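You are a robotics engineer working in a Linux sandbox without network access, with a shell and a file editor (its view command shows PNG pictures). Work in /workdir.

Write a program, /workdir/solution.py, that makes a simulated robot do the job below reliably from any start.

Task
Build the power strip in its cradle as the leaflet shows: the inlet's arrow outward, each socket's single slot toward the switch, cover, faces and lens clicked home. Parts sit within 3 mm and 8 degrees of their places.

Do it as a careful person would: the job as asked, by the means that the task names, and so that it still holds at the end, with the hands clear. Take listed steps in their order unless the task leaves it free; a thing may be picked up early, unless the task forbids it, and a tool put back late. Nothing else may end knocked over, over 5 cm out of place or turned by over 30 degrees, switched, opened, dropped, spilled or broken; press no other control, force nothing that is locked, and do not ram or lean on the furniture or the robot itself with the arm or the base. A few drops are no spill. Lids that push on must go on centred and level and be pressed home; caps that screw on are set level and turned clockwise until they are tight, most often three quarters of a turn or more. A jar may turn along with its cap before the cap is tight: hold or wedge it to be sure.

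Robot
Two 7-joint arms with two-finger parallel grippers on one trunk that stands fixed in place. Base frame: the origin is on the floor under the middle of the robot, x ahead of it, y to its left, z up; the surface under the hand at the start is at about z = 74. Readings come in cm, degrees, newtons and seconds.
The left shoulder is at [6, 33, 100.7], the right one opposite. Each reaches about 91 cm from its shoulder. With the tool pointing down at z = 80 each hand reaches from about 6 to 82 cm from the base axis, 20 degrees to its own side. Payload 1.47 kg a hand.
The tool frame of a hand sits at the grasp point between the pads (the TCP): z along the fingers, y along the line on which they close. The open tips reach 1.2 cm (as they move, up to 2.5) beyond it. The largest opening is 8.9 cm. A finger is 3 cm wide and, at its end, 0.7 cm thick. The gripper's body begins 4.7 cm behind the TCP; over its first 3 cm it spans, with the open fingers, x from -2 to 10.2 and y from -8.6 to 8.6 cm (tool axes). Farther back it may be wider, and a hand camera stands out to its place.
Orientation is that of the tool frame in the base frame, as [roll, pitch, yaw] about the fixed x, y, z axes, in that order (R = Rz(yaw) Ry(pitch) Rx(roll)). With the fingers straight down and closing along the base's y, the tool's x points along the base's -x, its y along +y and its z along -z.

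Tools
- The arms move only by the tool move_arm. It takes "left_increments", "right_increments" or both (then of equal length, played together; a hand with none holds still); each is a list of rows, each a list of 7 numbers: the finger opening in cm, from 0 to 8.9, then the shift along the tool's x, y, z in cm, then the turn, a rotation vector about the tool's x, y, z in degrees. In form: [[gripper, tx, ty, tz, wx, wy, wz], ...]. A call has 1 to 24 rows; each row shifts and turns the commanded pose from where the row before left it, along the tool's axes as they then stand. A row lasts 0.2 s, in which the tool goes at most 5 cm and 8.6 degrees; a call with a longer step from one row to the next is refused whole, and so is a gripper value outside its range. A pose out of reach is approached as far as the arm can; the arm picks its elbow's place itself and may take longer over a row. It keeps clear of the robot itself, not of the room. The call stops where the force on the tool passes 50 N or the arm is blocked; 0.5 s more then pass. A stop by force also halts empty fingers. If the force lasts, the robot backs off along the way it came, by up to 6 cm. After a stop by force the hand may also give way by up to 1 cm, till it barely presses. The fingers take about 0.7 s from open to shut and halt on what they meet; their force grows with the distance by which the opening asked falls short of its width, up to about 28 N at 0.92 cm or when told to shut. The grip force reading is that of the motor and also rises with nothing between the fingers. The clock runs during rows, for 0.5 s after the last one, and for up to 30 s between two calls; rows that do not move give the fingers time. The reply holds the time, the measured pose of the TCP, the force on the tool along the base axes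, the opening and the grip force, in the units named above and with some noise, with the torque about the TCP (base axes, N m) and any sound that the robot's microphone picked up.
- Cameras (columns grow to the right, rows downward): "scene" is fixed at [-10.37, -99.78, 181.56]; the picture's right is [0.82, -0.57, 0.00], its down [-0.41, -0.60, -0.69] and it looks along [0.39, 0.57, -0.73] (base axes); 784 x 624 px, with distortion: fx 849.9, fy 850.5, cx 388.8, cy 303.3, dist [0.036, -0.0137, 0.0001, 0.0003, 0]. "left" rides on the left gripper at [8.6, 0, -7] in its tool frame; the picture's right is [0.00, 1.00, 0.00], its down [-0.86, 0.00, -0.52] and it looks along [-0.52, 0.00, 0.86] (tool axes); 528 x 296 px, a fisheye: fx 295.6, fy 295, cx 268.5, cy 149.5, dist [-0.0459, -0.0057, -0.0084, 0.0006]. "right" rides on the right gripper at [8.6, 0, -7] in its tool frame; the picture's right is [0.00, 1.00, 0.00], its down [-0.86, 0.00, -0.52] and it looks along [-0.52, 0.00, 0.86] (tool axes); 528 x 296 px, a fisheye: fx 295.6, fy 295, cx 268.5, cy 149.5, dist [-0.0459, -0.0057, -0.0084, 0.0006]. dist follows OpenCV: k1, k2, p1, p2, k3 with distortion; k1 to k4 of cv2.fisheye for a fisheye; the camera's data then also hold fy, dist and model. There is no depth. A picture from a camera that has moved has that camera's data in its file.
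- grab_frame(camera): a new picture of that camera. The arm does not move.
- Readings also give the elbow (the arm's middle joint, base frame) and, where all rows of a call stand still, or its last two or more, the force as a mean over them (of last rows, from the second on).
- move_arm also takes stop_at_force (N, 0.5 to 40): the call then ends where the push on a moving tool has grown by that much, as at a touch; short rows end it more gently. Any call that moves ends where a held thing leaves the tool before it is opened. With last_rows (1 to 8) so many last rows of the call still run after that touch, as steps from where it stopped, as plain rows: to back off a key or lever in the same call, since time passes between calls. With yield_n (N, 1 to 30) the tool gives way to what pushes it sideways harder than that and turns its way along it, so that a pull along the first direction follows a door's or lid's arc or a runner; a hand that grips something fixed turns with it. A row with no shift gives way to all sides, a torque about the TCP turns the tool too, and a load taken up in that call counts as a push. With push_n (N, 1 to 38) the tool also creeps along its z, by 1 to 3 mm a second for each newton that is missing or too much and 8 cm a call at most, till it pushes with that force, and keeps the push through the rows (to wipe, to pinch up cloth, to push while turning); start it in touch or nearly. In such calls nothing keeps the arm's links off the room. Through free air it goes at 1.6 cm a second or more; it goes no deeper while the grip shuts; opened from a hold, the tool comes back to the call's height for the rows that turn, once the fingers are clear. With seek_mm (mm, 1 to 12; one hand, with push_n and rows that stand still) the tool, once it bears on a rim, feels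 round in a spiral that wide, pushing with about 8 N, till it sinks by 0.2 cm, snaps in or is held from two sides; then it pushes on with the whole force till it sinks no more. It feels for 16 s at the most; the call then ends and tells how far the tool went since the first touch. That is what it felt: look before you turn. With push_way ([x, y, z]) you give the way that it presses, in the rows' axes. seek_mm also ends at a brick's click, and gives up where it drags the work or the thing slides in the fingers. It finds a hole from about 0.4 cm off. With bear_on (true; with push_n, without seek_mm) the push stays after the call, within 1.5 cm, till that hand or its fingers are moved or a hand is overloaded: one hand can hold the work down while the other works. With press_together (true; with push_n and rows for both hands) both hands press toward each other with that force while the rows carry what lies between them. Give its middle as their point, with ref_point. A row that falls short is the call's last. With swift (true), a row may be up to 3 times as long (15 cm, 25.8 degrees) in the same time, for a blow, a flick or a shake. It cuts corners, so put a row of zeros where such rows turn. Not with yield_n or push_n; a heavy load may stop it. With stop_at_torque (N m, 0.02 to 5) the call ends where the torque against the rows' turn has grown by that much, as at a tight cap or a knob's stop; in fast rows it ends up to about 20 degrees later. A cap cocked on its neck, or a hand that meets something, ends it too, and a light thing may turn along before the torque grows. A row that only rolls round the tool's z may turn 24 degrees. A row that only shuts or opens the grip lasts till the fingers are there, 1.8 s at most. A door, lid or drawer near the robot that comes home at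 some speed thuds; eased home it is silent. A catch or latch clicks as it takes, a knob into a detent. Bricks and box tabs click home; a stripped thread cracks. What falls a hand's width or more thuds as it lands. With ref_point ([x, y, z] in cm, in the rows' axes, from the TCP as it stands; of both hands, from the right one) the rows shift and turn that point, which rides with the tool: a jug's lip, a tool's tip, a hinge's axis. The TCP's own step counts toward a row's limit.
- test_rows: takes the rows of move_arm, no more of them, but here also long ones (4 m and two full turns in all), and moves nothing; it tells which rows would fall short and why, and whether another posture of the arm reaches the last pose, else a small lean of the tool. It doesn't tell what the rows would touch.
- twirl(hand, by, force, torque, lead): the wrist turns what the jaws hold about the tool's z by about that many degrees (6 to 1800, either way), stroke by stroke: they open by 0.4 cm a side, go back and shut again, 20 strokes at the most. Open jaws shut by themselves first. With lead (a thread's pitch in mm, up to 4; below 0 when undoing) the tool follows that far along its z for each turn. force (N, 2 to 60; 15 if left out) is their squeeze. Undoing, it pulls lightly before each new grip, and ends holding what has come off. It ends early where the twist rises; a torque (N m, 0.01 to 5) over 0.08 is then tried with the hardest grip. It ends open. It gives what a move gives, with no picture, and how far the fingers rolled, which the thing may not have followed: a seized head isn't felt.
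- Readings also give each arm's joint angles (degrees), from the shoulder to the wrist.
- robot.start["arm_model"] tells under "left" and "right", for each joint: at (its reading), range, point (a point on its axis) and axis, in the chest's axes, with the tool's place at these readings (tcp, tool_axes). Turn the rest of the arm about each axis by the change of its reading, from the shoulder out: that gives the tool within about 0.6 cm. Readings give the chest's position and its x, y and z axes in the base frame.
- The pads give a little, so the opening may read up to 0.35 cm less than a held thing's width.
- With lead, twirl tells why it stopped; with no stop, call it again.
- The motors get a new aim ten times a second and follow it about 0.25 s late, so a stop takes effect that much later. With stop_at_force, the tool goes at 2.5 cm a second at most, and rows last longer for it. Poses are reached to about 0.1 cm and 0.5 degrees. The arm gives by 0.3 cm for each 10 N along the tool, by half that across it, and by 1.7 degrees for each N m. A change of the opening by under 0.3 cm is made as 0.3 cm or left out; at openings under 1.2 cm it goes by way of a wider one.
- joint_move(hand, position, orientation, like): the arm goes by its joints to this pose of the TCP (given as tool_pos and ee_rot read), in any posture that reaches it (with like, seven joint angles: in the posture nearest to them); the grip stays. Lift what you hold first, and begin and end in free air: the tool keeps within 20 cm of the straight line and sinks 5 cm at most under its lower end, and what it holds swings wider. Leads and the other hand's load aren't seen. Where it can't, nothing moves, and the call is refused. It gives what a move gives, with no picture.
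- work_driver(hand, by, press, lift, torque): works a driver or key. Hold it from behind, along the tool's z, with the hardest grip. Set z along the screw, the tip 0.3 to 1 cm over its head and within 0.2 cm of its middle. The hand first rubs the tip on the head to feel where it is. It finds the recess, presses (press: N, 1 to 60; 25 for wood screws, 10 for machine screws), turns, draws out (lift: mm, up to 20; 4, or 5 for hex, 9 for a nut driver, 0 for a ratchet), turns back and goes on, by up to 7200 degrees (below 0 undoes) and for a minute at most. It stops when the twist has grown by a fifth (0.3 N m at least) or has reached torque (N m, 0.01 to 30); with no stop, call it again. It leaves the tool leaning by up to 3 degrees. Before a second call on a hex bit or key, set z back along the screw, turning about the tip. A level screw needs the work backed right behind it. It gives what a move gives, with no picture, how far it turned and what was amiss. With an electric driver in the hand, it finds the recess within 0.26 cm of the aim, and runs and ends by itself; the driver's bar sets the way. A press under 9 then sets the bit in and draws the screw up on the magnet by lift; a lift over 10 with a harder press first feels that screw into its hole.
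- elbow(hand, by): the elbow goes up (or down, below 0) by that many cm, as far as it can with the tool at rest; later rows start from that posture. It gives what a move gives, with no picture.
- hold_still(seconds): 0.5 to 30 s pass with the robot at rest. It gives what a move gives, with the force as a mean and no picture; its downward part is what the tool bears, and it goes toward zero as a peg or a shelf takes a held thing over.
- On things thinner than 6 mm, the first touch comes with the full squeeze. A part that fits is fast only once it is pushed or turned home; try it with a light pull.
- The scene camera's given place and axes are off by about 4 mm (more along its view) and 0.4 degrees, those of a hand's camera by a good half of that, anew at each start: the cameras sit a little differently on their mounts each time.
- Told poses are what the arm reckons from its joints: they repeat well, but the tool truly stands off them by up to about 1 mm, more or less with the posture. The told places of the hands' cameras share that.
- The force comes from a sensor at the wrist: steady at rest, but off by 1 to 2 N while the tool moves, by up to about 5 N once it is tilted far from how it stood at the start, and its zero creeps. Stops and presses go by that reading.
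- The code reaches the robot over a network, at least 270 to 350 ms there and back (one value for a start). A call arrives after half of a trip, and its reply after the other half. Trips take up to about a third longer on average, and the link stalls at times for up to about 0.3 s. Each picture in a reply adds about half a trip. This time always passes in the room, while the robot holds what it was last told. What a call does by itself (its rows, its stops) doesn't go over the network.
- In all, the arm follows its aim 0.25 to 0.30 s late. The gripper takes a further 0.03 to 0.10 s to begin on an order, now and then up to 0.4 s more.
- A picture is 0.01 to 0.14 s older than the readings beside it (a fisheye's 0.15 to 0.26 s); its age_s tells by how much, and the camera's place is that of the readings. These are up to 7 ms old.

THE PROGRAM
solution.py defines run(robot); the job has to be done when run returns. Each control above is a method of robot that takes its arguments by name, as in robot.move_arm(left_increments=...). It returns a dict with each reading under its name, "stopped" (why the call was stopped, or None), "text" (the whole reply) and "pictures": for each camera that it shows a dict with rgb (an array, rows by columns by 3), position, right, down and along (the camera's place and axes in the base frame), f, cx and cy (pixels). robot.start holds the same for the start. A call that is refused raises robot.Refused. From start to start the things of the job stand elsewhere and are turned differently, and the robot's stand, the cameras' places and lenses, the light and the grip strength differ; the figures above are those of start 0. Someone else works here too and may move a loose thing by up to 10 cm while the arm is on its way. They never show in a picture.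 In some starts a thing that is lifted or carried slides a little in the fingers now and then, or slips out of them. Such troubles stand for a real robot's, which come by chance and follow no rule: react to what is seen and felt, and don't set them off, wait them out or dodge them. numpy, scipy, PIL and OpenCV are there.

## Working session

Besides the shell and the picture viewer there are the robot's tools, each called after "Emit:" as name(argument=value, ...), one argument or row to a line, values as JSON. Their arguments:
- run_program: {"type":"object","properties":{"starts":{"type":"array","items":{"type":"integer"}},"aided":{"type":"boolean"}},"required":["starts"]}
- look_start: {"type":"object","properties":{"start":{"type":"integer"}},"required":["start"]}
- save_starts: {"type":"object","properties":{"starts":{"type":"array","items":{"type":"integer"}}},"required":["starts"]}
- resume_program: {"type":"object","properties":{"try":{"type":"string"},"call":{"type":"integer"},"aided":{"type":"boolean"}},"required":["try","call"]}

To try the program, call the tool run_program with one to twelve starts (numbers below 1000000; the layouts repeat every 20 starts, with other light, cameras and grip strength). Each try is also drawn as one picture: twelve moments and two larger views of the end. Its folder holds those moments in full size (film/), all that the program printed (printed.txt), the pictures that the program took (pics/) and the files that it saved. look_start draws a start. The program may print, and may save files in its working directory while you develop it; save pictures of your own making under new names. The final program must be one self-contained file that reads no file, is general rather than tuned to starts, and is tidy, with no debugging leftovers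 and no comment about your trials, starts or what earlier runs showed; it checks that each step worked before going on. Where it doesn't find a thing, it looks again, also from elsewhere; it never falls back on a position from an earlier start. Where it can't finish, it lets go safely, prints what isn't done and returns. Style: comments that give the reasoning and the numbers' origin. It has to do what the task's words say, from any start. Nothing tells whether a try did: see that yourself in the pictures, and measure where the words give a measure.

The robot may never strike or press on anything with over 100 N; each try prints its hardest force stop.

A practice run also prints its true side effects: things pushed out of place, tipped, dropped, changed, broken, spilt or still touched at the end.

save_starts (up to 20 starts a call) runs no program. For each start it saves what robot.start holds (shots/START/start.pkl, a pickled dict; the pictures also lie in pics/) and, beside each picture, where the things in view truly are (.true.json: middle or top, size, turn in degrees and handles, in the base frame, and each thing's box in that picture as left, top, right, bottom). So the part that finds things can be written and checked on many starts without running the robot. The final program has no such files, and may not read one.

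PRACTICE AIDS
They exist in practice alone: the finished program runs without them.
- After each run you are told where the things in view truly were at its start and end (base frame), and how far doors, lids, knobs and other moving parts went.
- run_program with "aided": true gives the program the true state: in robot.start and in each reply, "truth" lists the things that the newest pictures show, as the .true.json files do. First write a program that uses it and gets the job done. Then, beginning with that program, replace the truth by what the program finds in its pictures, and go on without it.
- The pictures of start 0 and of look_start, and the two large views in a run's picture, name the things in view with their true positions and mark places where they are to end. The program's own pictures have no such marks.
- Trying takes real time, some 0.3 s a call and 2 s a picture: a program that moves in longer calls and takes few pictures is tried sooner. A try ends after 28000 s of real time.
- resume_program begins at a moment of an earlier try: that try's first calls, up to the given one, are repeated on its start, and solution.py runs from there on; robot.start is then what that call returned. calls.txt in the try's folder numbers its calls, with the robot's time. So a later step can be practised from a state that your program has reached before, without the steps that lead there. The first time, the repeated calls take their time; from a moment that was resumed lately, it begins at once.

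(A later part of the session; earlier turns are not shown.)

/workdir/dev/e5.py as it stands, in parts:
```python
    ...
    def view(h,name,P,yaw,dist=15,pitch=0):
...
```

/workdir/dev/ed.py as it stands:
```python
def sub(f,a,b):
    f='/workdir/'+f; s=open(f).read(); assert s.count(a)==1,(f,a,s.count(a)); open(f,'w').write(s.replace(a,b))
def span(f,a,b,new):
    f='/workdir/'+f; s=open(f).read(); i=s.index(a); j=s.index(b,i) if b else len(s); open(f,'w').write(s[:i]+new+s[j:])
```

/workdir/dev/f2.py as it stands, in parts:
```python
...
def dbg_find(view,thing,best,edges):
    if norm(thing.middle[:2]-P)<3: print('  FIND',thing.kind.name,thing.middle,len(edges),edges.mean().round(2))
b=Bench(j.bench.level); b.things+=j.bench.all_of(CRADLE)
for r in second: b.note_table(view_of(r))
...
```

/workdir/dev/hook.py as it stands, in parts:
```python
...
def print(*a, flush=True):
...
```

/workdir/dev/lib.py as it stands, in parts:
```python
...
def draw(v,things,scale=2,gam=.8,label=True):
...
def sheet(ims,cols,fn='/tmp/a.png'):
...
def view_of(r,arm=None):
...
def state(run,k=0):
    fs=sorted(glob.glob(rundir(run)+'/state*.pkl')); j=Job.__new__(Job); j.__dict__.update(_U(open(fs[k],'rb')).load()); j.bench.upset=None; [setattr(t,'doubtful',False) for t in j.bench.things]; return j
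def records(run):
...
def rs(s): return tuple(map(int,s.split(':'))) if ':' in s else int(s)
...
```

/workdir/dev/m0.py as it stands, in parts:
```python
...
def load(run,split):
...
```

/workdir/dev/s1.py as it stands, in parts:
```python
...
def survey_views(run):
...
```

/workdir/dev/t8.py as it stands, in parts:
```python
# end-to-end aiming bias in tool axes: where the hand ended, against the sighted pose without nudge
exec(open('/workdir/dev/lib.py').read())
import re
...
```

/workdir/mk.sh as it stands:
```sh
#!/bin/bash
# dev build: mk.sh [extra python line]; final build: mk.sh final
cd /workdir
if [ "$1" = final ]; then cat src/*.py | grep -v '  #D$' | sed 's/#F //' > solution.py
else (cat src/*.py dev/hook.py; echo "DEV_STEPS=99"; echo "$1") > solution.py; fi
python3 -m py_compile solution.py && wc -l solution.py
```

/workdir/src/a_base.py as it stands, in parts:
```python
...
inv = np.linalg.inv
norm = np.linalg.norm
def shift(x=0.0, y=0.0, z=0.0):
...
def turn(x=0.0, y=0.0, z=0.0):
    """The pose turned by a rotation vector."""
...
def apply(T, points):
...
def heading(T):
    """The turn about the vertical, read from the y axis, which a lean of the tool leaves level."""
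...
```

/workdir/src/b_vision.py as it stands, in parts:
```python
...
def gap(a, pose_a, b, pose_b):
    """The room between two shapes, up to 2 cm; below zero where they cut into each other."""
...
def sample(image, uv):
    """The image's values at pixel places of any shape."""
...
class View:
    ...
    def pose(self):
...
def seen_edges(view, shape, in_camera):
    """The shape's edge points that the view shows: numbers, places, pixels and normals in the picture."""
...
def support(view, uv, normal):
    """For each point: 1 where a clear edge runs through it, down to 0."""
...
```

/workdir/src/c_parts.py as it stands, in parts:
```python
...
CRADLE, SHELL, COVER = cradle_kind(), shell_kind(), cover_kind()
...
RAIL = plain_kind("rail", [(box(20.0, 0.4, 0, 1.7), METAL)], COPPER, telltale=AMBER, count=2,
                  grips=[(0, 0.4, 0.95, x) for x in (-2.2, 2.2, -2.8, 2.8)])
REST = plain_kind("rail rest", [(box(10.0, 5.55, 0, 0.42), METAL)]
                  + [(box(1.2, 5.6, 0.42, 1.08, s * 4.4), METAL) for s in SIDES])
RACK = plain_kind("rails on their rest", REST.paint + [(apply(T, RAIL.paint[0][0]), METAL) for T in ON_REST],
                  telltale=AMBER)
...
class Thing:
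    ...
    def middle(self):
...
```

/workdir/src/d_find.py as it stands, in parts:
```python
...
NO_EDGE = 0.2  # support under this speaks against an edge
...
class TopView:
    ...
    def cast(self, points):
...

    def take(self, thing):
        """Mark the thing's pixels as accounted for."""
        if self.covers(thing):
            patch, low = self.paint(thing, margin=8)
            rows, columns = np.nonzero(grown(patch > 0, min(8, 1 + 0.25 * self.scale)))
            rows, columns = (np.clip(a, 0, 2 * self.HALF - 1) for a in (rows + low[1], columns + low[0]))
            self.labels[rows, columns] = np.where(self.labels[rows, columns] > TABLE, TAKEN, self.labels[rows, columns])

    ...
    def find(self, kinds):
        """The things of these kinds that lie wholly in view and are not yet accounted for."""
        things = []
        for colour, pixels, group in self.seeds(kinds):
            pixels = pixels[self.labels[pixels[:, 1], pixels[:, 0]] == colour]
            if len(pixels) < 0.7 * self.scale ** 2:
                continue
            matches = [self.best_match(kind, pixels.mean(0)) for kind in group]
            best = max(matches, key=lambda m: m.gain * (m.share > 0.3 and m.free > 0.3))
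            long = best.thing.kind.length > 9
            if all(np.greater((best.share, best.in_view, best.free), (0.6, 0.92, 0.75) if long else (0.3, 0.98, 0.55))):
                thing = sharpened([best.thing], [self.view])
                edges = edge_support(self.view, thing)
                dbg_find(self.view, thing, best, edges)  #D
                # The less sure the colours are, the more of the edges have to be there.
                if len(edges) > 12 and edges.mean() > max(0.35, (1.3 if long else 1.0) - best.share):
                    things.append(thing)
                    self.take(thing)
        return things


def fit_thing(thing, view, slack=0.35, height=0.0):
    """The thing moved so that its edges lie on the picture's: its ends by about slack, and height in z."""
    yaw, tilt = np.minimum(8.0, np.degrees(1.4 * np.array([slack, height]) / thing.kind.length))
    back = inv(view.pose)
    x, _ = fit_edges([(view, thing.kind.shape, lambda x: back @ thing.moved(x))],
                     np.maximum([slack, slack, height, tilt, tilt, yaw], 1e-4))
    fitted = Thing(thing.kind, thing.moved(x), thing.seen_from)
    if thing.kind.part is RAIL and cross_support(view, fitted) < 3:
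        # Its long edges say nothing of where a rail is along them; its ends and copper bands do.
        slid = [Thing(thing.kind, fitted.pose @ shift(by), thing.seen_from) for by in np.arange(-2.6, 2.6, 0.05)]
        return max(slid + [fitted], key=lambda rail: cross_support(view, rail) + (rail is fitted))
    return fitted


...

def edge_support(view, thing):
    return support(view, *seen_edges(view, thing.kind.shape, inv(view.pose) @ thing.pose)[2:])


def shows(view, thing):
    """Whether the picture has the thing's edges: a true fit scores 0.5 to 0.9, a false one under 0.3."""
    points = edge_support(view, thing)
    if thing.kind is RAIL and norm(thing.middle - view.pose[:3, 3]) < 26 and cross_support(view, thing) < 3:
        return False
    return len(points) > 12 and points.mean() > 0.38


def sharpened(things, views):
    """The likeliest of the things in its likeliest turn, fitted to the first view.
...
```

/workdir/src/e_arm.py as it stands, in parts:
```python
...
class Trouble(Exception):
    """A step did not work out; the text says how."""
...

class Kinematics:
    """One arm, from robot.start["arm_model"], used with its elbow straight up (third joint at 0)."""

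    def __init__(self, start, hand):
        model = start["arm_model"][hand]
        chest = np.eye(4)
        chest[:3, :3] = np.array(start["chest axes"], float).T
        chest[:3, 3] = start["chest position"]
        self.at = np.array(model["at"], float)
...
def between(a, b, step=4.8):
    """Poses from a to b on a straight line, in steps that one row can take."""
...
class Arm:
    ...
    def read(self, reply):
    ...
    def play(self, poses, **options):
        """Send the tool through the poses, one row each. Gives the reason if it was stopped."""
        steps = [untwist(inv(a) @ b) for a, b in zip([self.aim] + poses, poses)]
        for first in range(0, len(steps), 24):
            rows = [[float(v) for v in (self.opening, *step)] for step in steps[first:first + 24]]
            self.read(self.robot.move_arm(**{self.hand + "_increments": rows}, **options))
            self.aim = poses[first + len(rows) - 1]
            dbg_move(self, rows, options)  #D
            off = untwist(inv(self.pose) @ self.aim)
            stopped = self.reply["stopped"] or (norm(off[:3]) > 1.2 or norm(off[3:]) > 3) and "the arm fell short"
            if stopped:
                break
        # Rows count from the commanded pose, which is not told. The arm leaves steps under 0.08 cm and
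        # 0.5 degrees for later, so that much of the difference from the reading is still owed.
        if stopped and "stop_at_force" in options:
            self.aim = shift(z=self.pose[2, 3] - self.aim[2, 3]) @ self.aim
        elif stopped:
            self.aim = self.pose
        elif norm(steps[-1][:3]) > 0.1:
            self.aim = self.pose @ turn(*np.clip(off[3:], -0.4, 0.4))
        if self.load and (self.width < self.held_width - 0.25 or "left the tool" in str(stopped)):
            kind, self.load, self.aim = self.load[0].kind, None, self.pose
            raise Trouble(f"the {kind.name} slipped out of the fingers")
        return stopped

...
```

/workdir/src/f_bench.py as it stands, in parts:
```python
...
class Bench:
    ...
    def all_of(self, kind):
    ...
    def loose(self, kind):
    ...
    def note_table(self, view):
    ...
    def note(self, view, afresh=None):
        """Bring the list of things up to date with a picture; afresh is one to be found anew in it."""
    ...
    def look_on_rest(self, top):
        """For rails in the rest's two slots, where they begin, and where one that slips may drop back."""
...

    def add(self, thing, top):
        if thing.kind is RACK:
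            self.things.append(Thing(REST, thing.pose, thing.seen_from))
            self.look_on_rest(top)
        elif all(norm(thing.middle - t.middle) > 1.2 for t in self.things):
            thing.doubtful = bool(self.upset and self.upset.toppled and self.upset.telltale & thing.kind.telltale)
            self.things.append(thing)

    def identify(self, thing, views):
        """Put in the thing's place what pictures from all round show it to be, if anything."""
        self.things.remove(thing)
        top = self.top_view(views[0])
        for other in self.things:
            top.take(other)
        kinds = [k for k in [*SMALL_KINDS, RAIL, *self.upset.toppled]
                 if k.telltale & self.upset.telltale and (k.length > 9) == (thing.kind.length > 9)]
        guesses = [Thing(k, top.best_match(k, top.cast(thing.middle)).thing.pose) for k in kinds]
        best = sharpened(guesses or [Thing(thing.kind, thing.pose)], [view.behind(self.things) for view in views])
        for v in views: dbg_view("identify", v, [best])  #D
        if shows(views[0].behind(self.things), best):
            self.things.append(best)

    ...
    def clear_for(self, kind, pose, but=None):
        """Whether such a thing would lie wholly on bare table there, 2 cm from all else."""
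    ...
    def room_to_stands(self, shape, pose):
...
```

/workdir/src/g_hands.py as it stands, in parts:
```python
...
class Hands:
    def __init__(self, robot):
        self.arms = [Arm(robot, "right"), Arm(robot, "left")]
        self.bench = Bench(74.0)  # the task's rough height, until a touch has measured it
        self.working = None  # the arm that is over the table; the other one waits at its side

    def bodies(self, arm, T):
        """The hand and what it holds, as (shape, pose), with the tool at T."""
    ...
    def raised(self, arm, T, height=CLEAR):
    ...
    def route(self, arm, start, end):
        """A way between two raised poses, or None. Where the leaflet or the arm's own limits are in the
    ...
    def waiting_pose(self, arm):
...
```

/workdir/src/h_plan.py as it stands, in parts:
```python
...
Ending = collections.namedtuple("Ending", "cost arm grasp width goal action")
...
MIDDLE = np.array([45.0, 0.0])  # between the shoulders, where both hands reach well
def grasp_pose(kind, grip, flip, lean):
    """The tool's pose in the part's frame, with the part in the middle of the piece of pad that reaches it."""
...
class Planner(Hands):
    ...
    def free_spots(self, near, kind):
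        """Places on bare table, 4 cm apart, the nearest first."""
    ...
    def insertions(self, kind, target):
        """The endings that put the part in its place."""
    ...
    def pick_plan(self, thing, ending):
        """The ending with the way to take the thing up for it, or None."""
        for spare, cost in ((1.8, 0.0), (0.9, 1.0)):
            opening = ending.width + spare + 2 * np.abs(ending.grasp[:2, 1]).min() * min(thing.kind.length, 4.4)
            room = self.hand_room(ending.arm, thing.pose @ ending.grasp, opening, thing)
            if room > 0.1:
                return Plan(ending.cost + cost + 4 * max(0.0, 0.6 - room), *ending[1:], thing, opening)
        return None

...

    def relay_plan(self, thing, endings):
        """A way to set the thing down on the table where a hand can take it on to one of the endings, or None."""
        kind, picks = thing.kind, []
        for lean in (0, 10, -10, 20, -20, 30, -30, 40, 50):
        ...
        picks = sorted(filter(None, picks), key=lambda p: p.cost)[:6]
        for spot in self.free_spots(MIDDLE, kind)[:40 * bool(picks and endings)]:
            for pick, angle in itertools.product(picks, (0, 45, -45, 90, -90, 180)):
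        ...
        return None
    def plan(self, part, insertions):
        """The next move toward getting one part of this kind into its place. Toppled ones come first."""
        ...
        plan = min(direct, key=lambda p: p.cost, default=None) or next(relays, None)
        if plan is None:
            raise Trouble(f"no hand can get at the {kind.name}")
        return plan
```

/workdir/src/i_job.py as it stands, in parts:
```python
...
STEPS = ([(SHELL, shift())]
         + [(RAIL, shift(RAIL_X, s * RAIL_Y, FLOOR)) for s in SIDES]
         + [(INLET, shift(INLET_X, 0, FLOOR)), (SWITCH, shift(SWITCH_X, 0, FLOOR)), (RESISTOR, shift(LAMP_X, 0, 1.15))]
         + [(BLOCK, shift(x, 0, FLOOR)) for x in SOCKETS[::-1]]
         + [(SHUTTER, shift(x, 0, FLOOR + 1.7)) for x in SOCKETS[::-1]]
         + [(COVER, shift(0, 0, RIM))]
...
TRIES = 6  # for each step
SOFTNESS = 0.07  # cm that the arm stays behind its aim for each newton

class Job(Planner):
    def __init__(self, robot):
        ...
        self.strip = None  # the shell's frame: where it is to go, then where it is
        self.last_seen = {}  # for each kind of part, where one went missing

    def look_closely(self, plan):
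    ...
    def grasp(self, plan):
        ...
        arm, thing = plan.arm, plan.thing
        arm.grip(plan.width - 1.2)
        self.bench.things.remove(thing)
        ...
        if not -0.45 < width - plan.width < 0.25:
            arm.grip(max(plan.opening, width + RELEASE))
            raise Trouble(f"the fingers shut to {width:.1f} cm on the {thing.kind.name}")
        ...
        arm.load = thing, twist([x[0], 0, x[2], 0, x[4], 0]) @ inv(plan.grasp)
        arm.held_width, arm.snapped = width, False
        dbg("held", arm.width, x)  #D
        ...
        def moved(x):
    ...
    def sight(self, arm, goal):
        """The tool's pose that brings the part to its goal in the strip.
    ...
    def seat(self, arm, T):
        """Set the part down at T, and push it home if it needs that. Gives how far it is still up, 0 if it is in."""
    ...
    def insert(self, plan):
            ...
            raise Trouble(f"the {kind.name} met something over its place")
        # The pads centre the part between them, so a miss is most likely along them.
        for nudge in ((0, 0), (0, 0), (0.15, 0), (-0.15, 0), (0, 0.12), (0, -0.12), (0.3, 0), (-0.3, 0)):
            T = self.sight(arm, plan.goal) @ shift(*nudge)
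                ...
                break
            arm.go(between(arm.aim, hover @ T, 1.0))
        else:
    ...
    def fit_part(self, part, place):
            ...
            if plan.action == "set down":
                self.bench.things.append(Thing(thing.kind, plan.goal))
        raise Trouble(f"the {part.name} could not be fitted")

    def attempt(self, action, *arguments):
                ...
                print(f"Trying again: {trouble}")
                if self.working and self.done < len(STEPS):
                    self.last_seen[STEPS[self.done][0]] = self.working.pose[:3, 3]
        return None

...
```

```bash
cd /workdir && python3 - <<'E'
import sys; sys.path.insert(0,'dev')
from ed import *
sub('src/h_plan.py','''            opening = ending.width + spare + 2 * np.abs(ending.grasp[:2, 1]).min() * min(thing.kind.length, 4.4)
''','''            opening = ending.width + spare
''')
span('src/h_plan.py','    def relay_plan(self','''        for spot in self.free_spots(MIDDLE, kind)[:40 * bool''','''    def any_picks(self, thing):
        """The six easiest ways to take the thing up at all. A small one may be taken askew, and then
        turns between the pads."""
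        kind, picks = thing.kind, []
        for skew, lean in itertools.product((0, 20, 40) if kind.length < 9 else (0,), (0, 10, -10, 20, -20, 30, -30, 40, 50)):
            for arm, grip, flip, way in itertools.product(self.arms, kind.grips + kind.spare_grips, (0, 180), {skew, -skew}):
                angle, width, height, along = grip
                grasp = grasp_pose(kind, (angle + way, width, min(height, max(0.25, kind.size[2] - 2.0)), along), flip, lean)
                width = width * np.cos(np.radians(skew)) + kind.size[angle // 90 % 2] * np.sin(np.radians(skew))
                picks.append(self.pick_plan(thing, Ending(0.1 * abs(lean) + 0.3 * skew, arm, grasp, width, None, "set down")))
            if sum(map(bool, picks)) > 3:
                break
        return sorted(filter(None, picks), key=lambda p: p.cost)[:6]

    def relay_plan(self, thing, endings):
        """A way to set the thing down on the table where a hand can take it on to one of the endings, or None."""
        kind, picks = thing.kind, self.any_picks(thing)
''')
sub('src/h_plan.py','''        if plan is None:
            raise Trouble(f"no hand can get at the {kind.name}")
        return plan
''','''        if plan is None:  # perhaps it was seen wrongly: it will be looked for anew
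            self.bench.things = [t for t in self.bench.things if t not in things]
            self.last_seen[part] = things[0].middle
            raise Trouble(f"no hand can get at the {kind.name}")
        return plan
''')
sub('src/i_job.py','''        self.last_seen = {}  # for each kind of part, where one went missing
''','''        self.trims = {}  # for each hand and kind of part, the nudge with which the last one went in
''')
sub('src/g_hands.py','''        self.working = None  # the arm that is over the table; the other one waits at its side
''','''        self.working = None  # the arm that is over the table; the other one waits at its side
        self.last_seen = {}  # for each kind of part, where to look first if one goes missing
''')
span('src/i_job.py','        arm.grip(plan.width - 1.2)','            arm.grip(max(plan.opening','''        least = min(plan.width, thing.kind.size[:2].min()) if plan.action == "set down" else plan.width
        arm.grip(least - 1.2)
        self.bench.things.remove(thing)
        width = arm.width
        if not least - 0.45 < width < plan.width + 0.25:
''')
sub('src/i_job.py','arm.held_width, arm.snapped = width, False','arm.held_width, arm.snapped = min(width, least), False')
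span('src/i_job.py','        for nudge in ((0, 0), (0, 0)','''            arm.go(between(arm.aim, hover @ T, 1.0))''','''        trim = self.trims.get((arm.hand, kind.name), np.zeros(2))
        for nudge in trim + NUDGES:
            T = self.sight(arm, plan.goal) @ shift(*nudge)
            if not self.seat(arm, T):
                self.trims[arm.hand, kind.name] = np.clip(nudge, -0.1, 0.1)
                break
''')
sub('src/i_job.py','''        # The pads centre the part between them, so a miss is most likely along them.
''','')
sub('src/i_job.py','''SOFTNESS = 0.07''','''# Where to try a part that misses its seat (tool's x and y). The pads centre it, so a miss is mostly along them.
NUDGES = 0.1 * np.array([(0, 0), (-1, 0), (1, 0), (0, 0), (0, 1), (0, -1), (-2, 0), (2, 0), (-1, 1), (-1, -1), (1, 1), (1, -1)])
SOFTNESS = 0.07''')
sub('src/i_job.py','''self.bench.things.append(Thing(thing.kind, plan.goal))
        raise''','''self.bench.things.append(Thing(thing.kind, plan.goal, thing.seen_from))
        raise''')
sub('src/i_job.py','''                if self.working and self.done < len(STEPS):
                    self.last_seen[STEPS[self.done][0]] = self.working.pose[:3, 3]
''','''                if isinstance(trouble, Slip):
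                    self.last_seen[trouble.part] = trouble.where
''')
sub('src/e_arm.py','''class Kinematics:''','''class Slip(Trouble):
    def __init__(self, kind, where):
        super().__init__(f"the {kind.name} slipped out of the fingers")
        self.part, self.where = kind.part, where


class Kinematics:''')
sub('src/e_arm.py','''            kind, self.load, self.aim = self.load[0].kind, None, self.pose
            raise Trouble(f"the {kind.name} slipped out of the fingers")''','''            (thing, held), self.load, self.aim = self.load, None, self.pose
            raise Slip(thing.kind, (self.pose @ held)[:3, 3])''')
sub('dev/lib.py','j.bench.upset=None;','j.bench.upset=None; j.trims={};')
E
cat > dev/p3.py <<'E'
# plan and route every loose thing of recorded layouts; with a seed, each is first moved by up to 10 cm
exec(open('/workdir/dev/lib.py').read())
import multiprocessing as mp
def dbg(*a): pass
def go(j,arm,T):
    if j.working not in (None,arm): j.working.aim=j.waiting_pose(j.working)
    j.working=arm; s=j.raised(arm,arm.aim); p=j.route(arm,s,j.raised(arm,T)); arm.aim=T
    if p is None: raise Trouble('no way %s %s %.0f -> %s %.0f'%(arm.hand,s[:3,3].round(),heading(s),T[:3,3].round(),heading(T)))
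def one(a):
    run,seed=a; j=state(run); rng=np.random.default_rng(seed); out=[]; t0=time.process_time()
    j.bench.things=[t for t in j.bench.things if j.bench.room_to_stands(t.kind.shape,t.pose)>-.5]
    for n,(part,place) in enumerate(STEPS):
        L=j.bench.loose(part)
        if not L: out.append('missing '+part.name); j.bench.things.append(Thing(part,j.strip@place)); j.bench.things[-1].loose=False; continue
        if seed and part is not RAIL:
            t=L[rng.integers(len(L))]
            for _ in range(30):
                P=t.moved([*apply(turn(z=rng.uniform(0,360)),(rng.uniform(3,10),0,0)),0,0,rng.uniform(-180,180)*(part.length<9)])
                if j.bench.clear_for(part,P,t): t.pose=P; break
        try:
            ins=j.insertions(part,j.strip@place)
            for _ in range(3):
                at=[t.middle[:2].round() for t in j.bench.loose(part)]
                p=j.plan(part,ins); arm=p.arm; arm.load=None; arm.opening=p.opening; go(j,arm,p.thing.pose@p.grasp)
                j.bench.things.remove(p.thing); arm.load=p.thing,inv(p.grasp); arm.width=p.width; go(j,arm,p.goal@p.grasp); arm.load=None
                if p.action=='insert': break
                if p.cost>2.9: out.append('(%s %s cost %.0f)'%(part.name,p.thing.middle[:2].round(),p.cost))
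                j.bench.things.append(Thing(part,p.goal))
        except Trouble as e: out.append('FAIL %s %s %s'%(part.name,e,at))
        for a in j.arms: a.load=None
        t=Thing(part,j.strip@place); t.loose=False; j.bench.things.append(t)
    return '%s %d %.0fs %s'%(run,seed,time.process_time()-t0,out)
if __name__=='__main__':
    cv2.setNumThreads(1)
    runs=[rs(s) for s in sys.argv[2:]]
    with mp.Pool(2) as p:
        for s in p.imap(one,[(r,int(k)) for k in sys.argv[1].split(',') for r in runs]): print(s,flush=True)
E
export OMP_NUM_THREADS=1; timeout 550 python3 dev/p3.py 0 17:{1,2,3,4,5,6} 19:{7,8,9,10,11,12,13,14,15,16}
```

```text
(17, 1) 0 10s []
(17, 2) 0 10s ['missing switch']
(17, 3) 0 9s ['missing shell']
(17, 4) 0 9s []
(17, 5) 0 9s []
(17, 6) 0 11s ['(resistor [86. 44.] cost 3)']
(19, 7) 0 9s []
(19, 8) 0 9s []
(19, 9) 0 9s []
(19, 10) 0 10s []
(19, 11) 0 12s ['(shutter [81. 20.] cost 9)']
(19, 12) 0 9s []
(19, 13) 0 9s []
(19, 14) 0 9s []
(19, 15) 0 10s []
(19, 16) 0 12s ['FAIL shell no hand can get at the shell [array([ 77., -25.])]']
```

```bash
cd /workdir && export OMP_NUM_THREADS=1; timeout 570 python3 dev/s1.py 17 | cut -c1-200 | grep -v ": \[\]$"; echo done
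```

```text
(17, 2) 11s stands 1: ['socket face x5 [array([ 34., -36.]), array([ 41., -41.]), array([ 68., -33.]), array([ 61., -50.]), array([ 30., -17.])]']
(17, 3) 16s stands 1: ['yaw shutter -165']
(17, 4) 14s stands 1: ['resistor x0 []', 'socket face x5 [array([ 25., -14.]), array([ 46., -65.]), array([ 37., -41.]), array([ 57., -60.]), array([ 60., -41.])]', 'miss resistor [41.9, 38.3]', 'miss
(17, 5) 11s stands 1: ['yaw contact block -89']
(17, 5) 6s stands 1: ['yaw contact block -89']
(17, 6) 7s stands 1: ['yaw shutter -171']
(18, 8) 19s stands 1: ['socket face x5 [array([ 33., -34.]), array([ 49., -33.]), array([ 48., -41.]), array([ 51., -50.]), array([29.,  5.])]']
(18, 9) 18s stands 1: ['socket face x5 [array([ 39., -48.]), array([ 58., -72.]), array([ 63., -40.]), array([ 71., -38.]), array([ 25., -23.])]']
(19, 10) 6s stands 1: ['contact block x5 [array([46., 27.]), array([67., 42.]), array([53., 42.]), array([52., 21.]), array([ 52., -47.])]']
(19, 11) 15s stands 1: ['socket face x5 [array([ 41., -29.]), array([ 66., -26.]), array([ 54., -31.]), array([ 71., -13.]), array([ 36., -14.])]', 'miss shell [37.0, -0.3]']
(19, 13) 17s stands 1: ['socket face x5 [array([ 25., -13.]), array([ 43., -64.]), array([ 44., -36.]), array([ 35., -40.]), array([ 63., -45.])]']
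(19, 16) 10s stands 1: ['yaw shutter -167']
(19, 8) 19s stands 1: ['resistor x0 []', 'socket face x5 [array([ 33., -34.]), array([ 48., -41.]), array([ 51., -50.]), array([ 49., -33.]), array([29.,  5.])]', 'miss resistor [25.3, 9.4]']
done
```

```bash
cd /workdir && export OMP_NUM_THREADS=1; timeout 570 python3 dev/p3.py 1,2,3 17:{1,2,4,5,6} 19:{7,8,9,10,11,12,13,14,15} | grep -v "s \[\]$" | cut -c1-260
```

```text
(17, 2) 1 9s ['missing switch']
(17, 6) 1 15s ['FAIL resistor no hand can get at the resistor [array([92., 49.])]', '(contact block [83.  9.] cost 3)', '(contact block [84. 19.] cost 3)', 'FAIL cover no hand can get at the cover [array([ 80., -13.])]']
(19, 10) 1 11s ['(shutter [77. 11.] cost 3)']
(19, 11) 1 10s ['(shutter [77. 19.] cost 3)']
(19, 14) 1 10s ['FAIL cover no hand can get at the cover [array([ 67., -12.])]']
(17, 2) 2 9s ['missing switch']
(17, 6) 2 12s ['FAIL cover no hand can get at the cover [array([81., -7.])]']
(19, 7) 2 10s ['(shutter [77. 16.] cost 3)']
(19, 8) 2 10s ['(inlet [72.  9.] cost 3)']
(19, 10) 2 9s ['(shutter [69.  9.] cost 3)']
(19, 11) 2 13s ['(resistor [74. 14.] cost 4)', '(shutter [89. 20.] cost 11)']
(19, 14) 2 10s ['FAIL cover no hand can get at the cover [array([ 66., -19.])]']
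(17, 2) 3 9s ['missing switch']
(19, 14) 3 10s ['FAIL cover no hand can get at the cover [array([ 66., -13.])]']
```

```bash
cd /workdir && export OMP_NUM_THREADS=1; sed -i 's/^b=Bench(j.bench.level); b.things+=j.bench.all_of(CRADLE)/b=Bench(j.bench.level); b.things+=j.bench.all_of(CRADLE)\nif sys.argv[4:]: b=Bench(74.); second=first/' dev/f2.py; python3 dev/f2.py 19:11 37 -0.3 first | grep -v "cradle\|cover\|   socket"; python3 dev/f2.py 19:11 36 -14 first | grep -B3 "FIND" | tail -4;  python3 dev/f2.py 19:8 25.3 9.4 first | grep "resis\|FIND"; python3 dev/f2.py 19:10 52 -47 | grep -B3 FIND
```

```text
6 [ 40.29  27.09 120.16]
    shell [37.37 -0.45 74.92] [176.44   0.96   0.     1.     1.  ]
    shell [37.43 -0.43 74.92] [176.17   0.96   0.     1.     1.  ]
    shell [37.62  1.48 74.92] [156.07   0.85   0.05   1.     0.93]
  FIND shell [37.49  1.56 74.93] 1241 0.47
8 [ 47.2   27.   121.98]
10 [ 67.18  27.09 122.01]
13 [ 40.38 -41.97 119.98]
15 [ 47.2  -41.93 122.07]
17 [ 67.05 -41.98 122.18]
19 [ 67.1   -9.91 121.82]
21 [ 47.21  -9.93 121.96]
23 [ 40.37 -10.01 120.11]
21 [ 47.21  -9.93 121.96]
23 [ 40.37 -10.01 120.11]
    socket face [ 36.1  -14.09  74.74] [6.1  0.61 0.   1.   0.93]
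  FIND socket face [ 35.84 -13.98  74.74] 270 0.61
    resistor [25.9   9.35 74.5 ] [0.06 0.03 0.   1.   0.93]
    resistor [25.03 10.64 74.5 ] [0.26 0.07 0.   1.   0.82]
    resistor [25.04 10.46 74.5 ] [-0.4  -0.13  0.12  1.    0.64]
    resistor [25.52  9.8  74.5 ] [0.79 0.3  0.02 1.   0.95]
    inlet [ 51.32 -47.39  75.54] [2.02 0.46 0.02 1.   0.94]
    switch [ 50.42 -45.43  76.24] [0.   0.   0.   1.   0.92]
    contact block [ 52.   -47.23  75.06] [3.11 0.69 0.01 1.   0.97]
  FIND contact block [ 51.9  -46.94  75.06] 266 0.43
```

```bash
cd /workdir && python3 - <<'E'
import sys; sys.path.insert(0,'dev')
from ed import *
span('src/d_find.py','''            best = max(matches, key=lambda m: m.gain *''','''        return things
''','''            matches = sorted((m for m in matches if min(m.share, m.free) > 0.3), key=lambda m: -m.gain)
            long = group[0].length > 9
            for match in matches[:1 + long]:  # shell and cover have the same outline
                if all(np.greater((match.share, match.in_view, match.free), (0.6, 0.92, 0.75) if long else (0.3, 0.98, 0.55))):
                    thing = sharpened([match.thing], [self.view])
                    edges = edge_support(self.view, thing)
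                    dbg_find(self.view, thing, match, edges)  #D
                    # The less sure the colours are, the more of the edges have to be there.
                    if len(edges) > 12 and edges.mean() > max(0.35, (1.3 if long else 1.0) - match.share):
                        things.append(thing)
                        self.take(thing)
                        break
''')
span('src/d_find.py','''    if thing.kind.part is RAIL and cross_support''','''def edge_support''','''    if thing.kind.length > 9 and cross_support(view, fitted)[1] < 0.55:
        # Long edges say nothing of where a thing is along them, so it is slid pixel by pixel.
        step = norm(fitted.middle - view.pose[:3, 3]) / view.data["f"]
        slid = [Thing(thing.kind, fitted.pose @ shift(by), thing.seen_from) for by in np.arange(-2.6, 2.6, step)]
        return max(slid + [fitted], key=lambda t: cross_support(view, t)[0] + (t is fitted))
    return fitted


def cross_support(view, thing):
    """For the edges across a long thing: what they speak for it in all, and their mean support."""
    index, _, uv, normal = seen_edges(view, thing.kind.shape, inv(view.pose) @ thing.pose)
    across = np.abs(thing.kind.shape.tangents[index, 0]) < 0.5
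    points = support(view, uv[across], normal[across])
    return (points - NO_EDGE).sum(), points.sum() / max(len(points), 1)


''')
sub('src/d_find.py','''cross_support(view, thing) < 3:
        return False''','''cross_support(view, thing)[0] < 3:
        return False  # from near by, a rail's ends and copper bands give 5 or more''')
sub('src/f_bench.py','''    def add(self, thing, top):
''','''    def add(self, thing, top):
        if thing.kind.length > 9:  # pieces of it, seen at a picture's edge, may have passed for small parts
            self.things = [t for t in self.things if not t.loose or t.kind.length > 9
                           or gap(t.kind.shape, t.pose, thing.kind.shape, thing.pose) > -0.15]
''')
E
export OMP_NUM_THREADS=1; timeout 570 python3 dev/s1.py 17 | cut -c1-200 | grep -v ": \[\]$"; echo done
```

```text
(17, 2) 10s stands 1: ['socket face x5 [array([ 34., -36.]), array([ 41., -41.]), array([ 68., -33.]), array([ 61., -50.]), array([ 30., -17.])]']
(17, 3) 17s stands 1: ['yaw shutter -165']
(17, 4) 15s stands 1: ['resistor x0 []', 'socket face x5 [array([ 25., -14.]), array([ 46., -65.]), array([ 37., -41.]), array([ 57., -60.]), array([ 60., -41.])]', 'miss resistor [41.9, 38.3]', 'miss
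(17, 5) 11s stands 1: ['yaw contact block -89']
(17, 5) 6s stands 1: ['yaw contact block -89']
(17, 6) 7s stands 1: ['yaw shutter -171']
(18, 8) 19s stands 1: ['socket face x5 [array([ 33., -34.]), array([ 49., -33.]), array([ 48., -41.]), array([ 51., -50.]), array([29.,  5.])]']
(18, 9) 18s stands 1: ['socket face x5 [array([ 39., -48.]), array([ 58., -72.]), array([ 63., -40.]), array([ 71., -38.]), array([ 25., -23.])]']
(19, 10) 6s stands 1: ['contact block x5 [array([46., 27.]), array([67., 42.]), array([53., 42.]), array([52., 21.]), array([ 52., -47.])]']
(19, 13) 18s stands 1: ['socket face x5 [array([ 25., -13.]), array([ 43., -64.]), array([ 44., -36.]), array([ 35., -40.]), array([ 63., -45.])]']
(19, 16) 10s stands 1: ['yaw shutter -167']
(19, 8) 19s stands 1: ['resistor x0 []', 'socket face x5 [array([ 33., -34.]), array([ 48., -41.]), array([ 51., -50.]), array([ 49., -33.]), array([29.,  5.])]', 'miss resistor [25.3, 9.4]']
done
```

```bash
cd /workdir && export OMP_NUM_THREADS=1; cat > dev/q5.py <<'E'
__name__='x'
exec(open('/workdir/dev/s1.py').read())
def dbg(*a): pass
ims=[]
for run,second,P in (((17,2),0,(30,-17)),((19,8),0,(29,5)),((19,10),1,(52,-47)),((17,4),0,(41.9,38.3))):
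    recs=survey_views(run)[second]; j=state(run); b=Bench(j.bench.level if second else 74.); b.things+=j.bench.all_of(CRADLE)*second
    for r in recs: b.note_table(view_of(r))
    for n,r in enumerate(recs):
        v=view_of(r); b.note(v)
        if any(norm(t.middle[:2]-P)<2 and t.kind.length<9 for t in b.things) or (run==(17,4) and n==1):
            ims.append(draw(v,b.things,1.6)); break
sheet(ims,2)
E
python3 dev/q5.py
```

```text
(no output)
```

View /tmp/a.png

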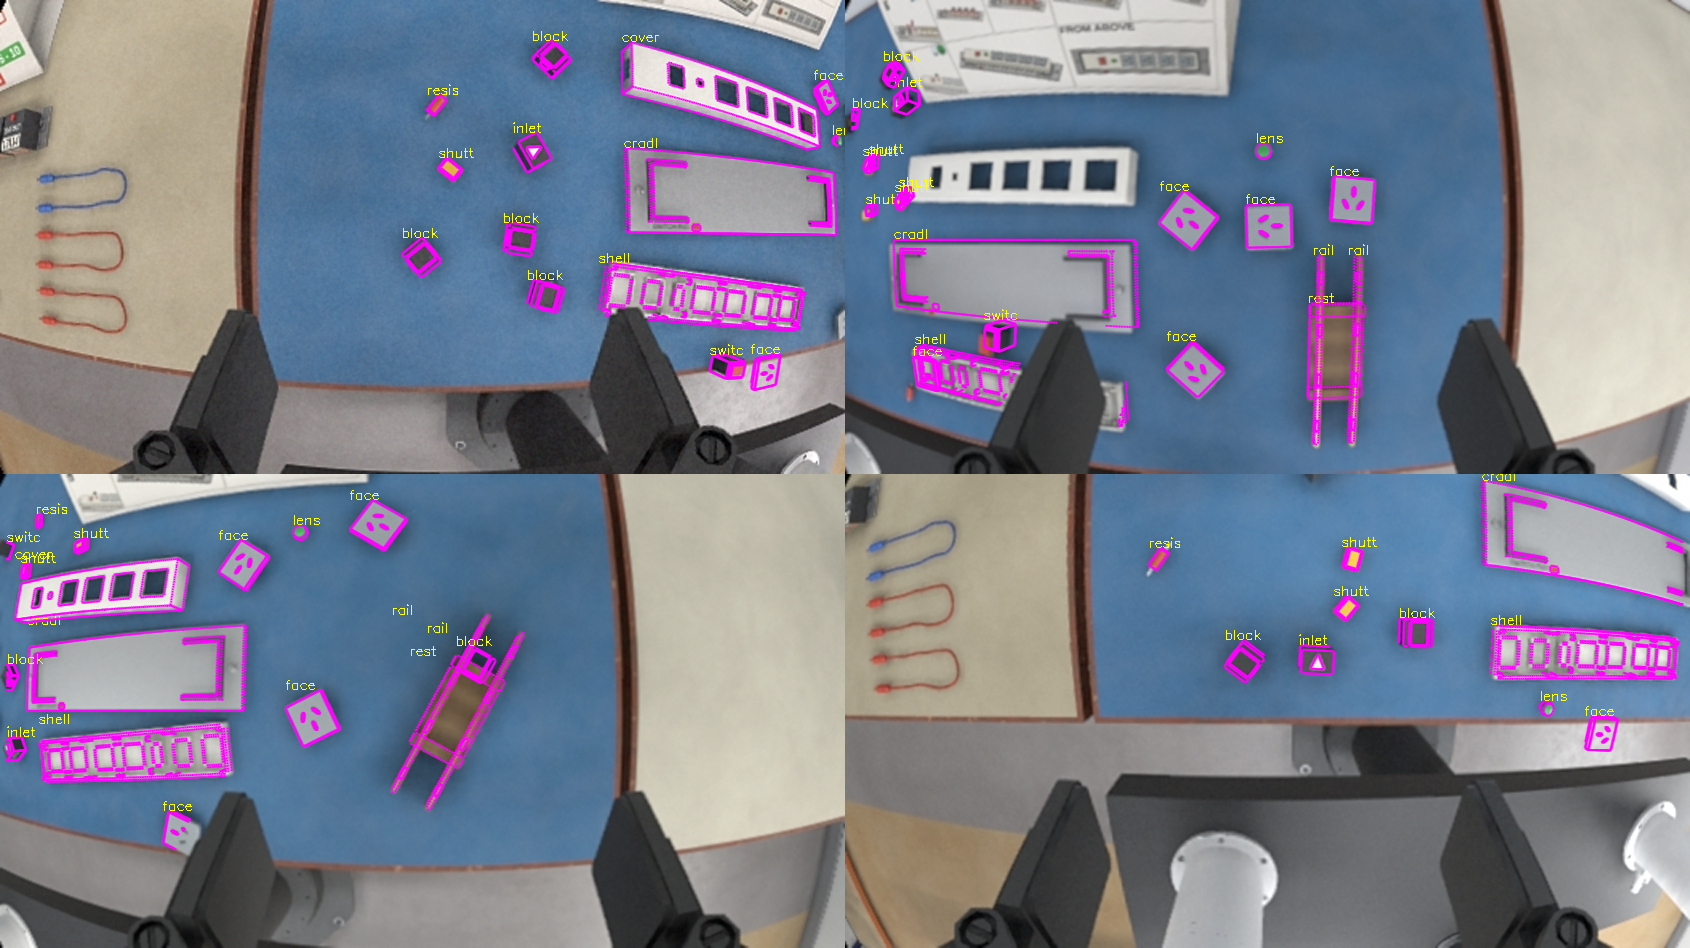

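```bash
cd /workdir && python3 - <<'E'
import sys; sys.path.insert(0,'dev')
from ed import *
span('src/f_bench.py','''    def add(self, thing, top):''','''    def identify(''','''    def add(self, thing, top):
        """Enter a find. Pieces of a long thing, or its shadow, may pass for a small part that cuts into it."""
        clash = [t for t in self.things if gap(t.kind.shape, t.pose, thing.kind.shape, thing.pose) < -0.15]
        if thing.kind.length > 9:
            self.things = [t for t in self.things if t not in clash or t.kind.length > 9 or not t.loose]
        elif any(t.kind.length > 9 for t in clash):
            return
        if thing.kind is RACK:
            self.things.append(Thing(REST, thing.pose, thing.seen_from))
            self.look_on_rest(top)
        elif top.over_table(thing) and all(norm(thing.middle - t.middle) > 1.2 for t in self.things):
            thing.doubtful = bool(self.upset and self.upset.toppled and self.upset.telltale & thing.kind.telltale)
            self.things.append(thing)

''')
sub('src/d_find.py','''    def take(self, thing):''','''    def over_table(self, thing):
        foot = np.append(thing.middle[:2], self.level)
        return sample(self.inside, self.cast(foot)[None])[0] > 0

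    def take(self, thing):''')
E
export OMP_NUM_THREADS=1; timeout 500 python3 dev/s1.py 19 | cut -c1-200 | grep -v ": \[\]$"; ./mk.sh "DEV_TOPPLE=(1,3,4,6,7,8,10,11,12,15,16,17,19); DEV_NOFIT=True"
```

```text
(19, 16) 11s stands 1: ['yaw shutter -167']
(19, 8) 20s stands 1: ['resistor x0 []', 'miss resistor [25.3, 9.4]']
1973 solution.py
```

Emit:
run_program(
  starts=[17,18,19],
  aided=true,
)

```text
start 17: the program ran to its end; ended at 511 s after 222 calls; force stops 0; side effects: none; picture: runs/020_start17/film.png
truly, at the start (base frame, cm): lower shell middle [33.5, -15.1, 74.9], turned 100.0 degrees; contact rail middle [54.6, -55.6, 75.2], turned 35.0 degrees; contact rail middle [56.8, -58.7, 75.2], turned 35.0 degrees; mains inlet middle [47.0, 18.2, 75.5], turned 140.0 degrees; rocker switch middle [40.2, 26.1, 76.2], turned -43.0 degrees; sleeved resistor middle [61.3, 16.8, 74.5], turned -177.0 degrees; contact block middle [60.3, 23.5, 75.0], turned 148.0 degrees; safety shutter middle [51.5, 16.6, 74.6], turned 16.0 degrees; contact block middle [70.6, 26.2, 75.0], turned -65.0 degrees; safety shutter middle [53.1, 21.2, 74.6], turned -153.0 degrees; contact block middle [30.4, 9.6, 75.0], turned 98.0 degrees; safety shutter middle [72.4, 18.4, 74.6], turned -174.0 degrees; contact block middle [73.4, 1.1, 75.0], turned 40.0 degrees; safety shutter middle [39.6, 13.4, 74.6], turned -30.0 degrees; strip cover middle [59.6, -14.4, 75.5], turned -84.0 degrees; socket face middle [32.8, -37.9, 74.7], turned -153.0 degrees
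truly, at the end (base frame, cm): lower shell middle [46.8, -13.5, 75.7], turned -90.0 degrees; contact rail middle [54.6, -55.5, 75.2], turned 35.0 degrees; contact rail middle [44.9, -18.5, 75.9], turned -90.0 degrees; mains inlet middle [47.0, 18.2, 75.5], turned 140.0 degrees; rocker switch middle [40.2, 26.1, 76.2], turned -43.0 degrees; sleeved resistor middle [61.3, 16.8, 74.5], turned -177.0 degrees; contact block middle [60.3, 23.5, 75.0], turned 148.0 degrees; safety shutter middle [51.5, 16.6, 74.6], turned 16.0 degrees; contact block middle [70.6, 26.2, 75.0], turned -65.0 degrees; safety shutter middle [53.1, 21.2, 74.6], turned -153.0 degrees; contact block middle [30.4, 9.6, 75.0], turned 98.0 degrees; safety shutter middle [72.4, 18.4, 74.6], turned -174.0 degrees; contact block middle [73.4, 1.1, 75.0], turned 40.0 degrees; safety shutter middle [39.6, 13.4, 74.6], turned -30.0 degrees; strip cover middle [59.6, -14.4, 75.5], turned -84.0 degrees; socket face middle [32.8, -37.9, 74.7], turned -153.0 degrees
real 494 cpu 29 steps 2 ['[71] TROUBLE the shell slipped out of the fingers', '[102] TROUBLE the right hand was stopped: the arm fell short', '[130] TROUBLE the rail is not between the fingers', "AttributeError: 'NoneType' object has no attribute 'toppled'"]

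start 18: the program ran to its end; ended at 2210 s after 911 calls; force stops 0; side effects: none; picture: runs/020_start18/film.png
truly, at the start (base frame, cm): lower shell middle [37.3, -2.4, 74.9], turned -92.0 degrees; contact rail middle [41.5, -42.7, 75.2], turned 5.0 degrees; contact rail middle [41.9, -46.5, 75.2], turned 5.0 degrees; mains inlet middle [70.6, 24.6, 75.5], turned -14.0 degrees; rocker switch middle [28.7, -2.1, 76.2], turned -31.0 degrees; sleeved resistor middle [61.8, 28.3, 74.5], turned -39.0 degrees; contact block middle [59.0, 22.1, 75.0], turned -165.0 degrees; safety shutter middle [52.0, 47.2, 74.6], turned 8.0 degrees; contact block middle [69.8, 40.7, 75.0], turned -55.0 degrees; safety shutter middle [51.8, 34.4, 74.6], turned 53.0 degrees; contact block middle [44.8, 28.4, 75.0], turned -135.0 degrees; safety shutter middle [50.5, 19.4, 74.6], turned 91.0 degrees; contact block middle [40.1, 37.8, 75.0], turned 179.0 degrees; safety shutter middle [40.9, 22.8, 74.6], turned 165.0 degrees; strip cover middle [57.9, 0.0, 75.5], turned -85.0 degrees; socket face middle [57.8, -27.9, 74.7], turned -4.0 degrees
truly, at the end (base frame, cm): lower shell middle [46.8, -3.4, 75.7], turned -90.0 degrees; contact rail middle [48.7, -8.5, 75.9], turned -90.0 degrees; contact rail middle [45.0, -8.5, 75.9], turned -90.0 degrees; mains inlet middle [52.0, 24.1, 75.5], turned -101.0 degrees; rocker switch middle [68.0, 19.9, 76.2], turned 168.0 degrees; sleeved resistor middle [61.8, 28.3, 74.5], turned -39.0 degrees; contact block middle [59.0, 22.1, 75.0], turned -165.0 degrees; safety shutter middle [32.1, 27.9, 74.6], turned 127.0 degrees; contact block middle [32.1, -7.7, 75.0], turned 152.0 degrees; safety shutter middle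 [56.0, 28.2, 74.6], turned -156.0 degrees; contact block middle [44.8, 28.4, 75.0], turned -135.0 degrees; safety shutter middle [50.5, 19.4, 74.6], turned 91.0 degrees; contact block middle [40.1, 37.8, 75.0], turned 179.0 degrees; safety shutter middle [40.9, 22.8, 74.6], turned 165.0 degrees; strip cover middle [57.9, 0.0, 75.5], turned -85.0 degrees; socket face middle [57.8, -27.9, 74.7], turned -4.0 degrees
real 2014 cpu 201 steps 20 ["AttributeError: 'NoneType' object has no attribute 'pose'", "AttributeError: 'NoneType' object has no attribute 'pose'"]

start 19: the program ran to its end; ended at 700 s after 285 calls; force stops 1, the hardest at 50 N; side effects: none; picture: runs/020_start19/film.png
truly, at the start (base frame, cm): lower shell middle [37.2, -20.2, 74.9], turned 100.0 degrees; contact rail middle [55.7, -53.4, 75.2], turned -6.0 degrees; contact rail middle [55.3, -57.1, 75.2], turned -6.0 degrees; mains inlet middle [43.3, 9.2, 75.5], turned 154.0 degrees; rocker switch middle [42.7, 22.0, 76.2], turned 127.0 degrees; sleeved resistor middle [67.5, 6.8, 74.5], turned 148.0 degrees; contact block middle [84.0, 17.0, 75.0], turned -178.0 degrees; safety shutter middle [40.1, -0.7, 74.6], turned 135.0 degrees; contact block middle [39.9, 37.4, 75.0], turned -27.0 degrees; safety shutter middle [72.8, -5.5, 74.6], turned 3.0 degrees; contact block middle [71.5, 1.5, 75.0], turned 175.0 degrees; safety shutter middle [54.9, 27.6, 74.6], turned 129.0 degrees; contact block middle [63.2, 18.2, 75.0], turned -96.0 degrees; safety shutter middle [73.5, 15.2, 74.6], turned -140.0 degrees; strip cover middle [62.8, -12.9, 75.5], turned -91.0 degrees; socket face middle [56.5, -36.6, 74.7], turned 1.0 degrees
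truly, at the end (base frame, cm): lower shell middle [51.8, -13.5, 75.7], turned -90.0 degrees; contact rail middle [35.8, 8.1, 74.2], turned 72.0 degrees; contact rail middle [55.3, -57.1, 75.2], turned -6.0 degrees; mains inlet middle [43.3, 9.2, 75.5], turned 154.0 degrees; rocker switch middle [42.7, 22.0, 76.2], turned 127.0 degrees; sleeved resistor middle [67.5, 6.8, 74.5], turned 148.0 degrees; contact block middle [84.0, 17.0, 75.0], turned -178.0 degrees; safety shutter middle [40.1, -0.7, 74.6], turned 135.0 degrees; contact block middle [39.9, 37.4, 75.0], turned -27.0 degrees; safety shutter middle [72.8, -5.5, 74.6], turned 3.0 degrees; contact block middle [71.5, 1.5, 75.0], turned 175.0 degrees; safety shutter middle [54.9, 27.6, 74.6], turned 129.0 degrees; contact block middle [63.2, 18.2, 75.0], turned -96.0 degrees; safety shutter middle [73.5, 15.2, 74.6], turned -140.0 degrees; strip cover middle [62.8, -12.9, 75.5], turned -91.0 degrees; socket face middle [56.5, -36.6, 74.7], turned 1.0 degrees
real 563 cpu 41 steps 1 ['[151] TROUBLE the fingers shut to 0.5 cm on the toppled rail', '[199] TROUBLE the toppled rail is not between the fingers', '[219] TROUBLE the toppled rail is not between the fingers', '[239] TROUBLE the toppled rail is not between the fingers', '[262] TROUBLE the toppled rail is not between the fingers', '[282] TROUBLE the toppled rail is not between the fingers', 'Not done: rail (2), inlet (1), switch (1), resistor (1), contact block']
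```

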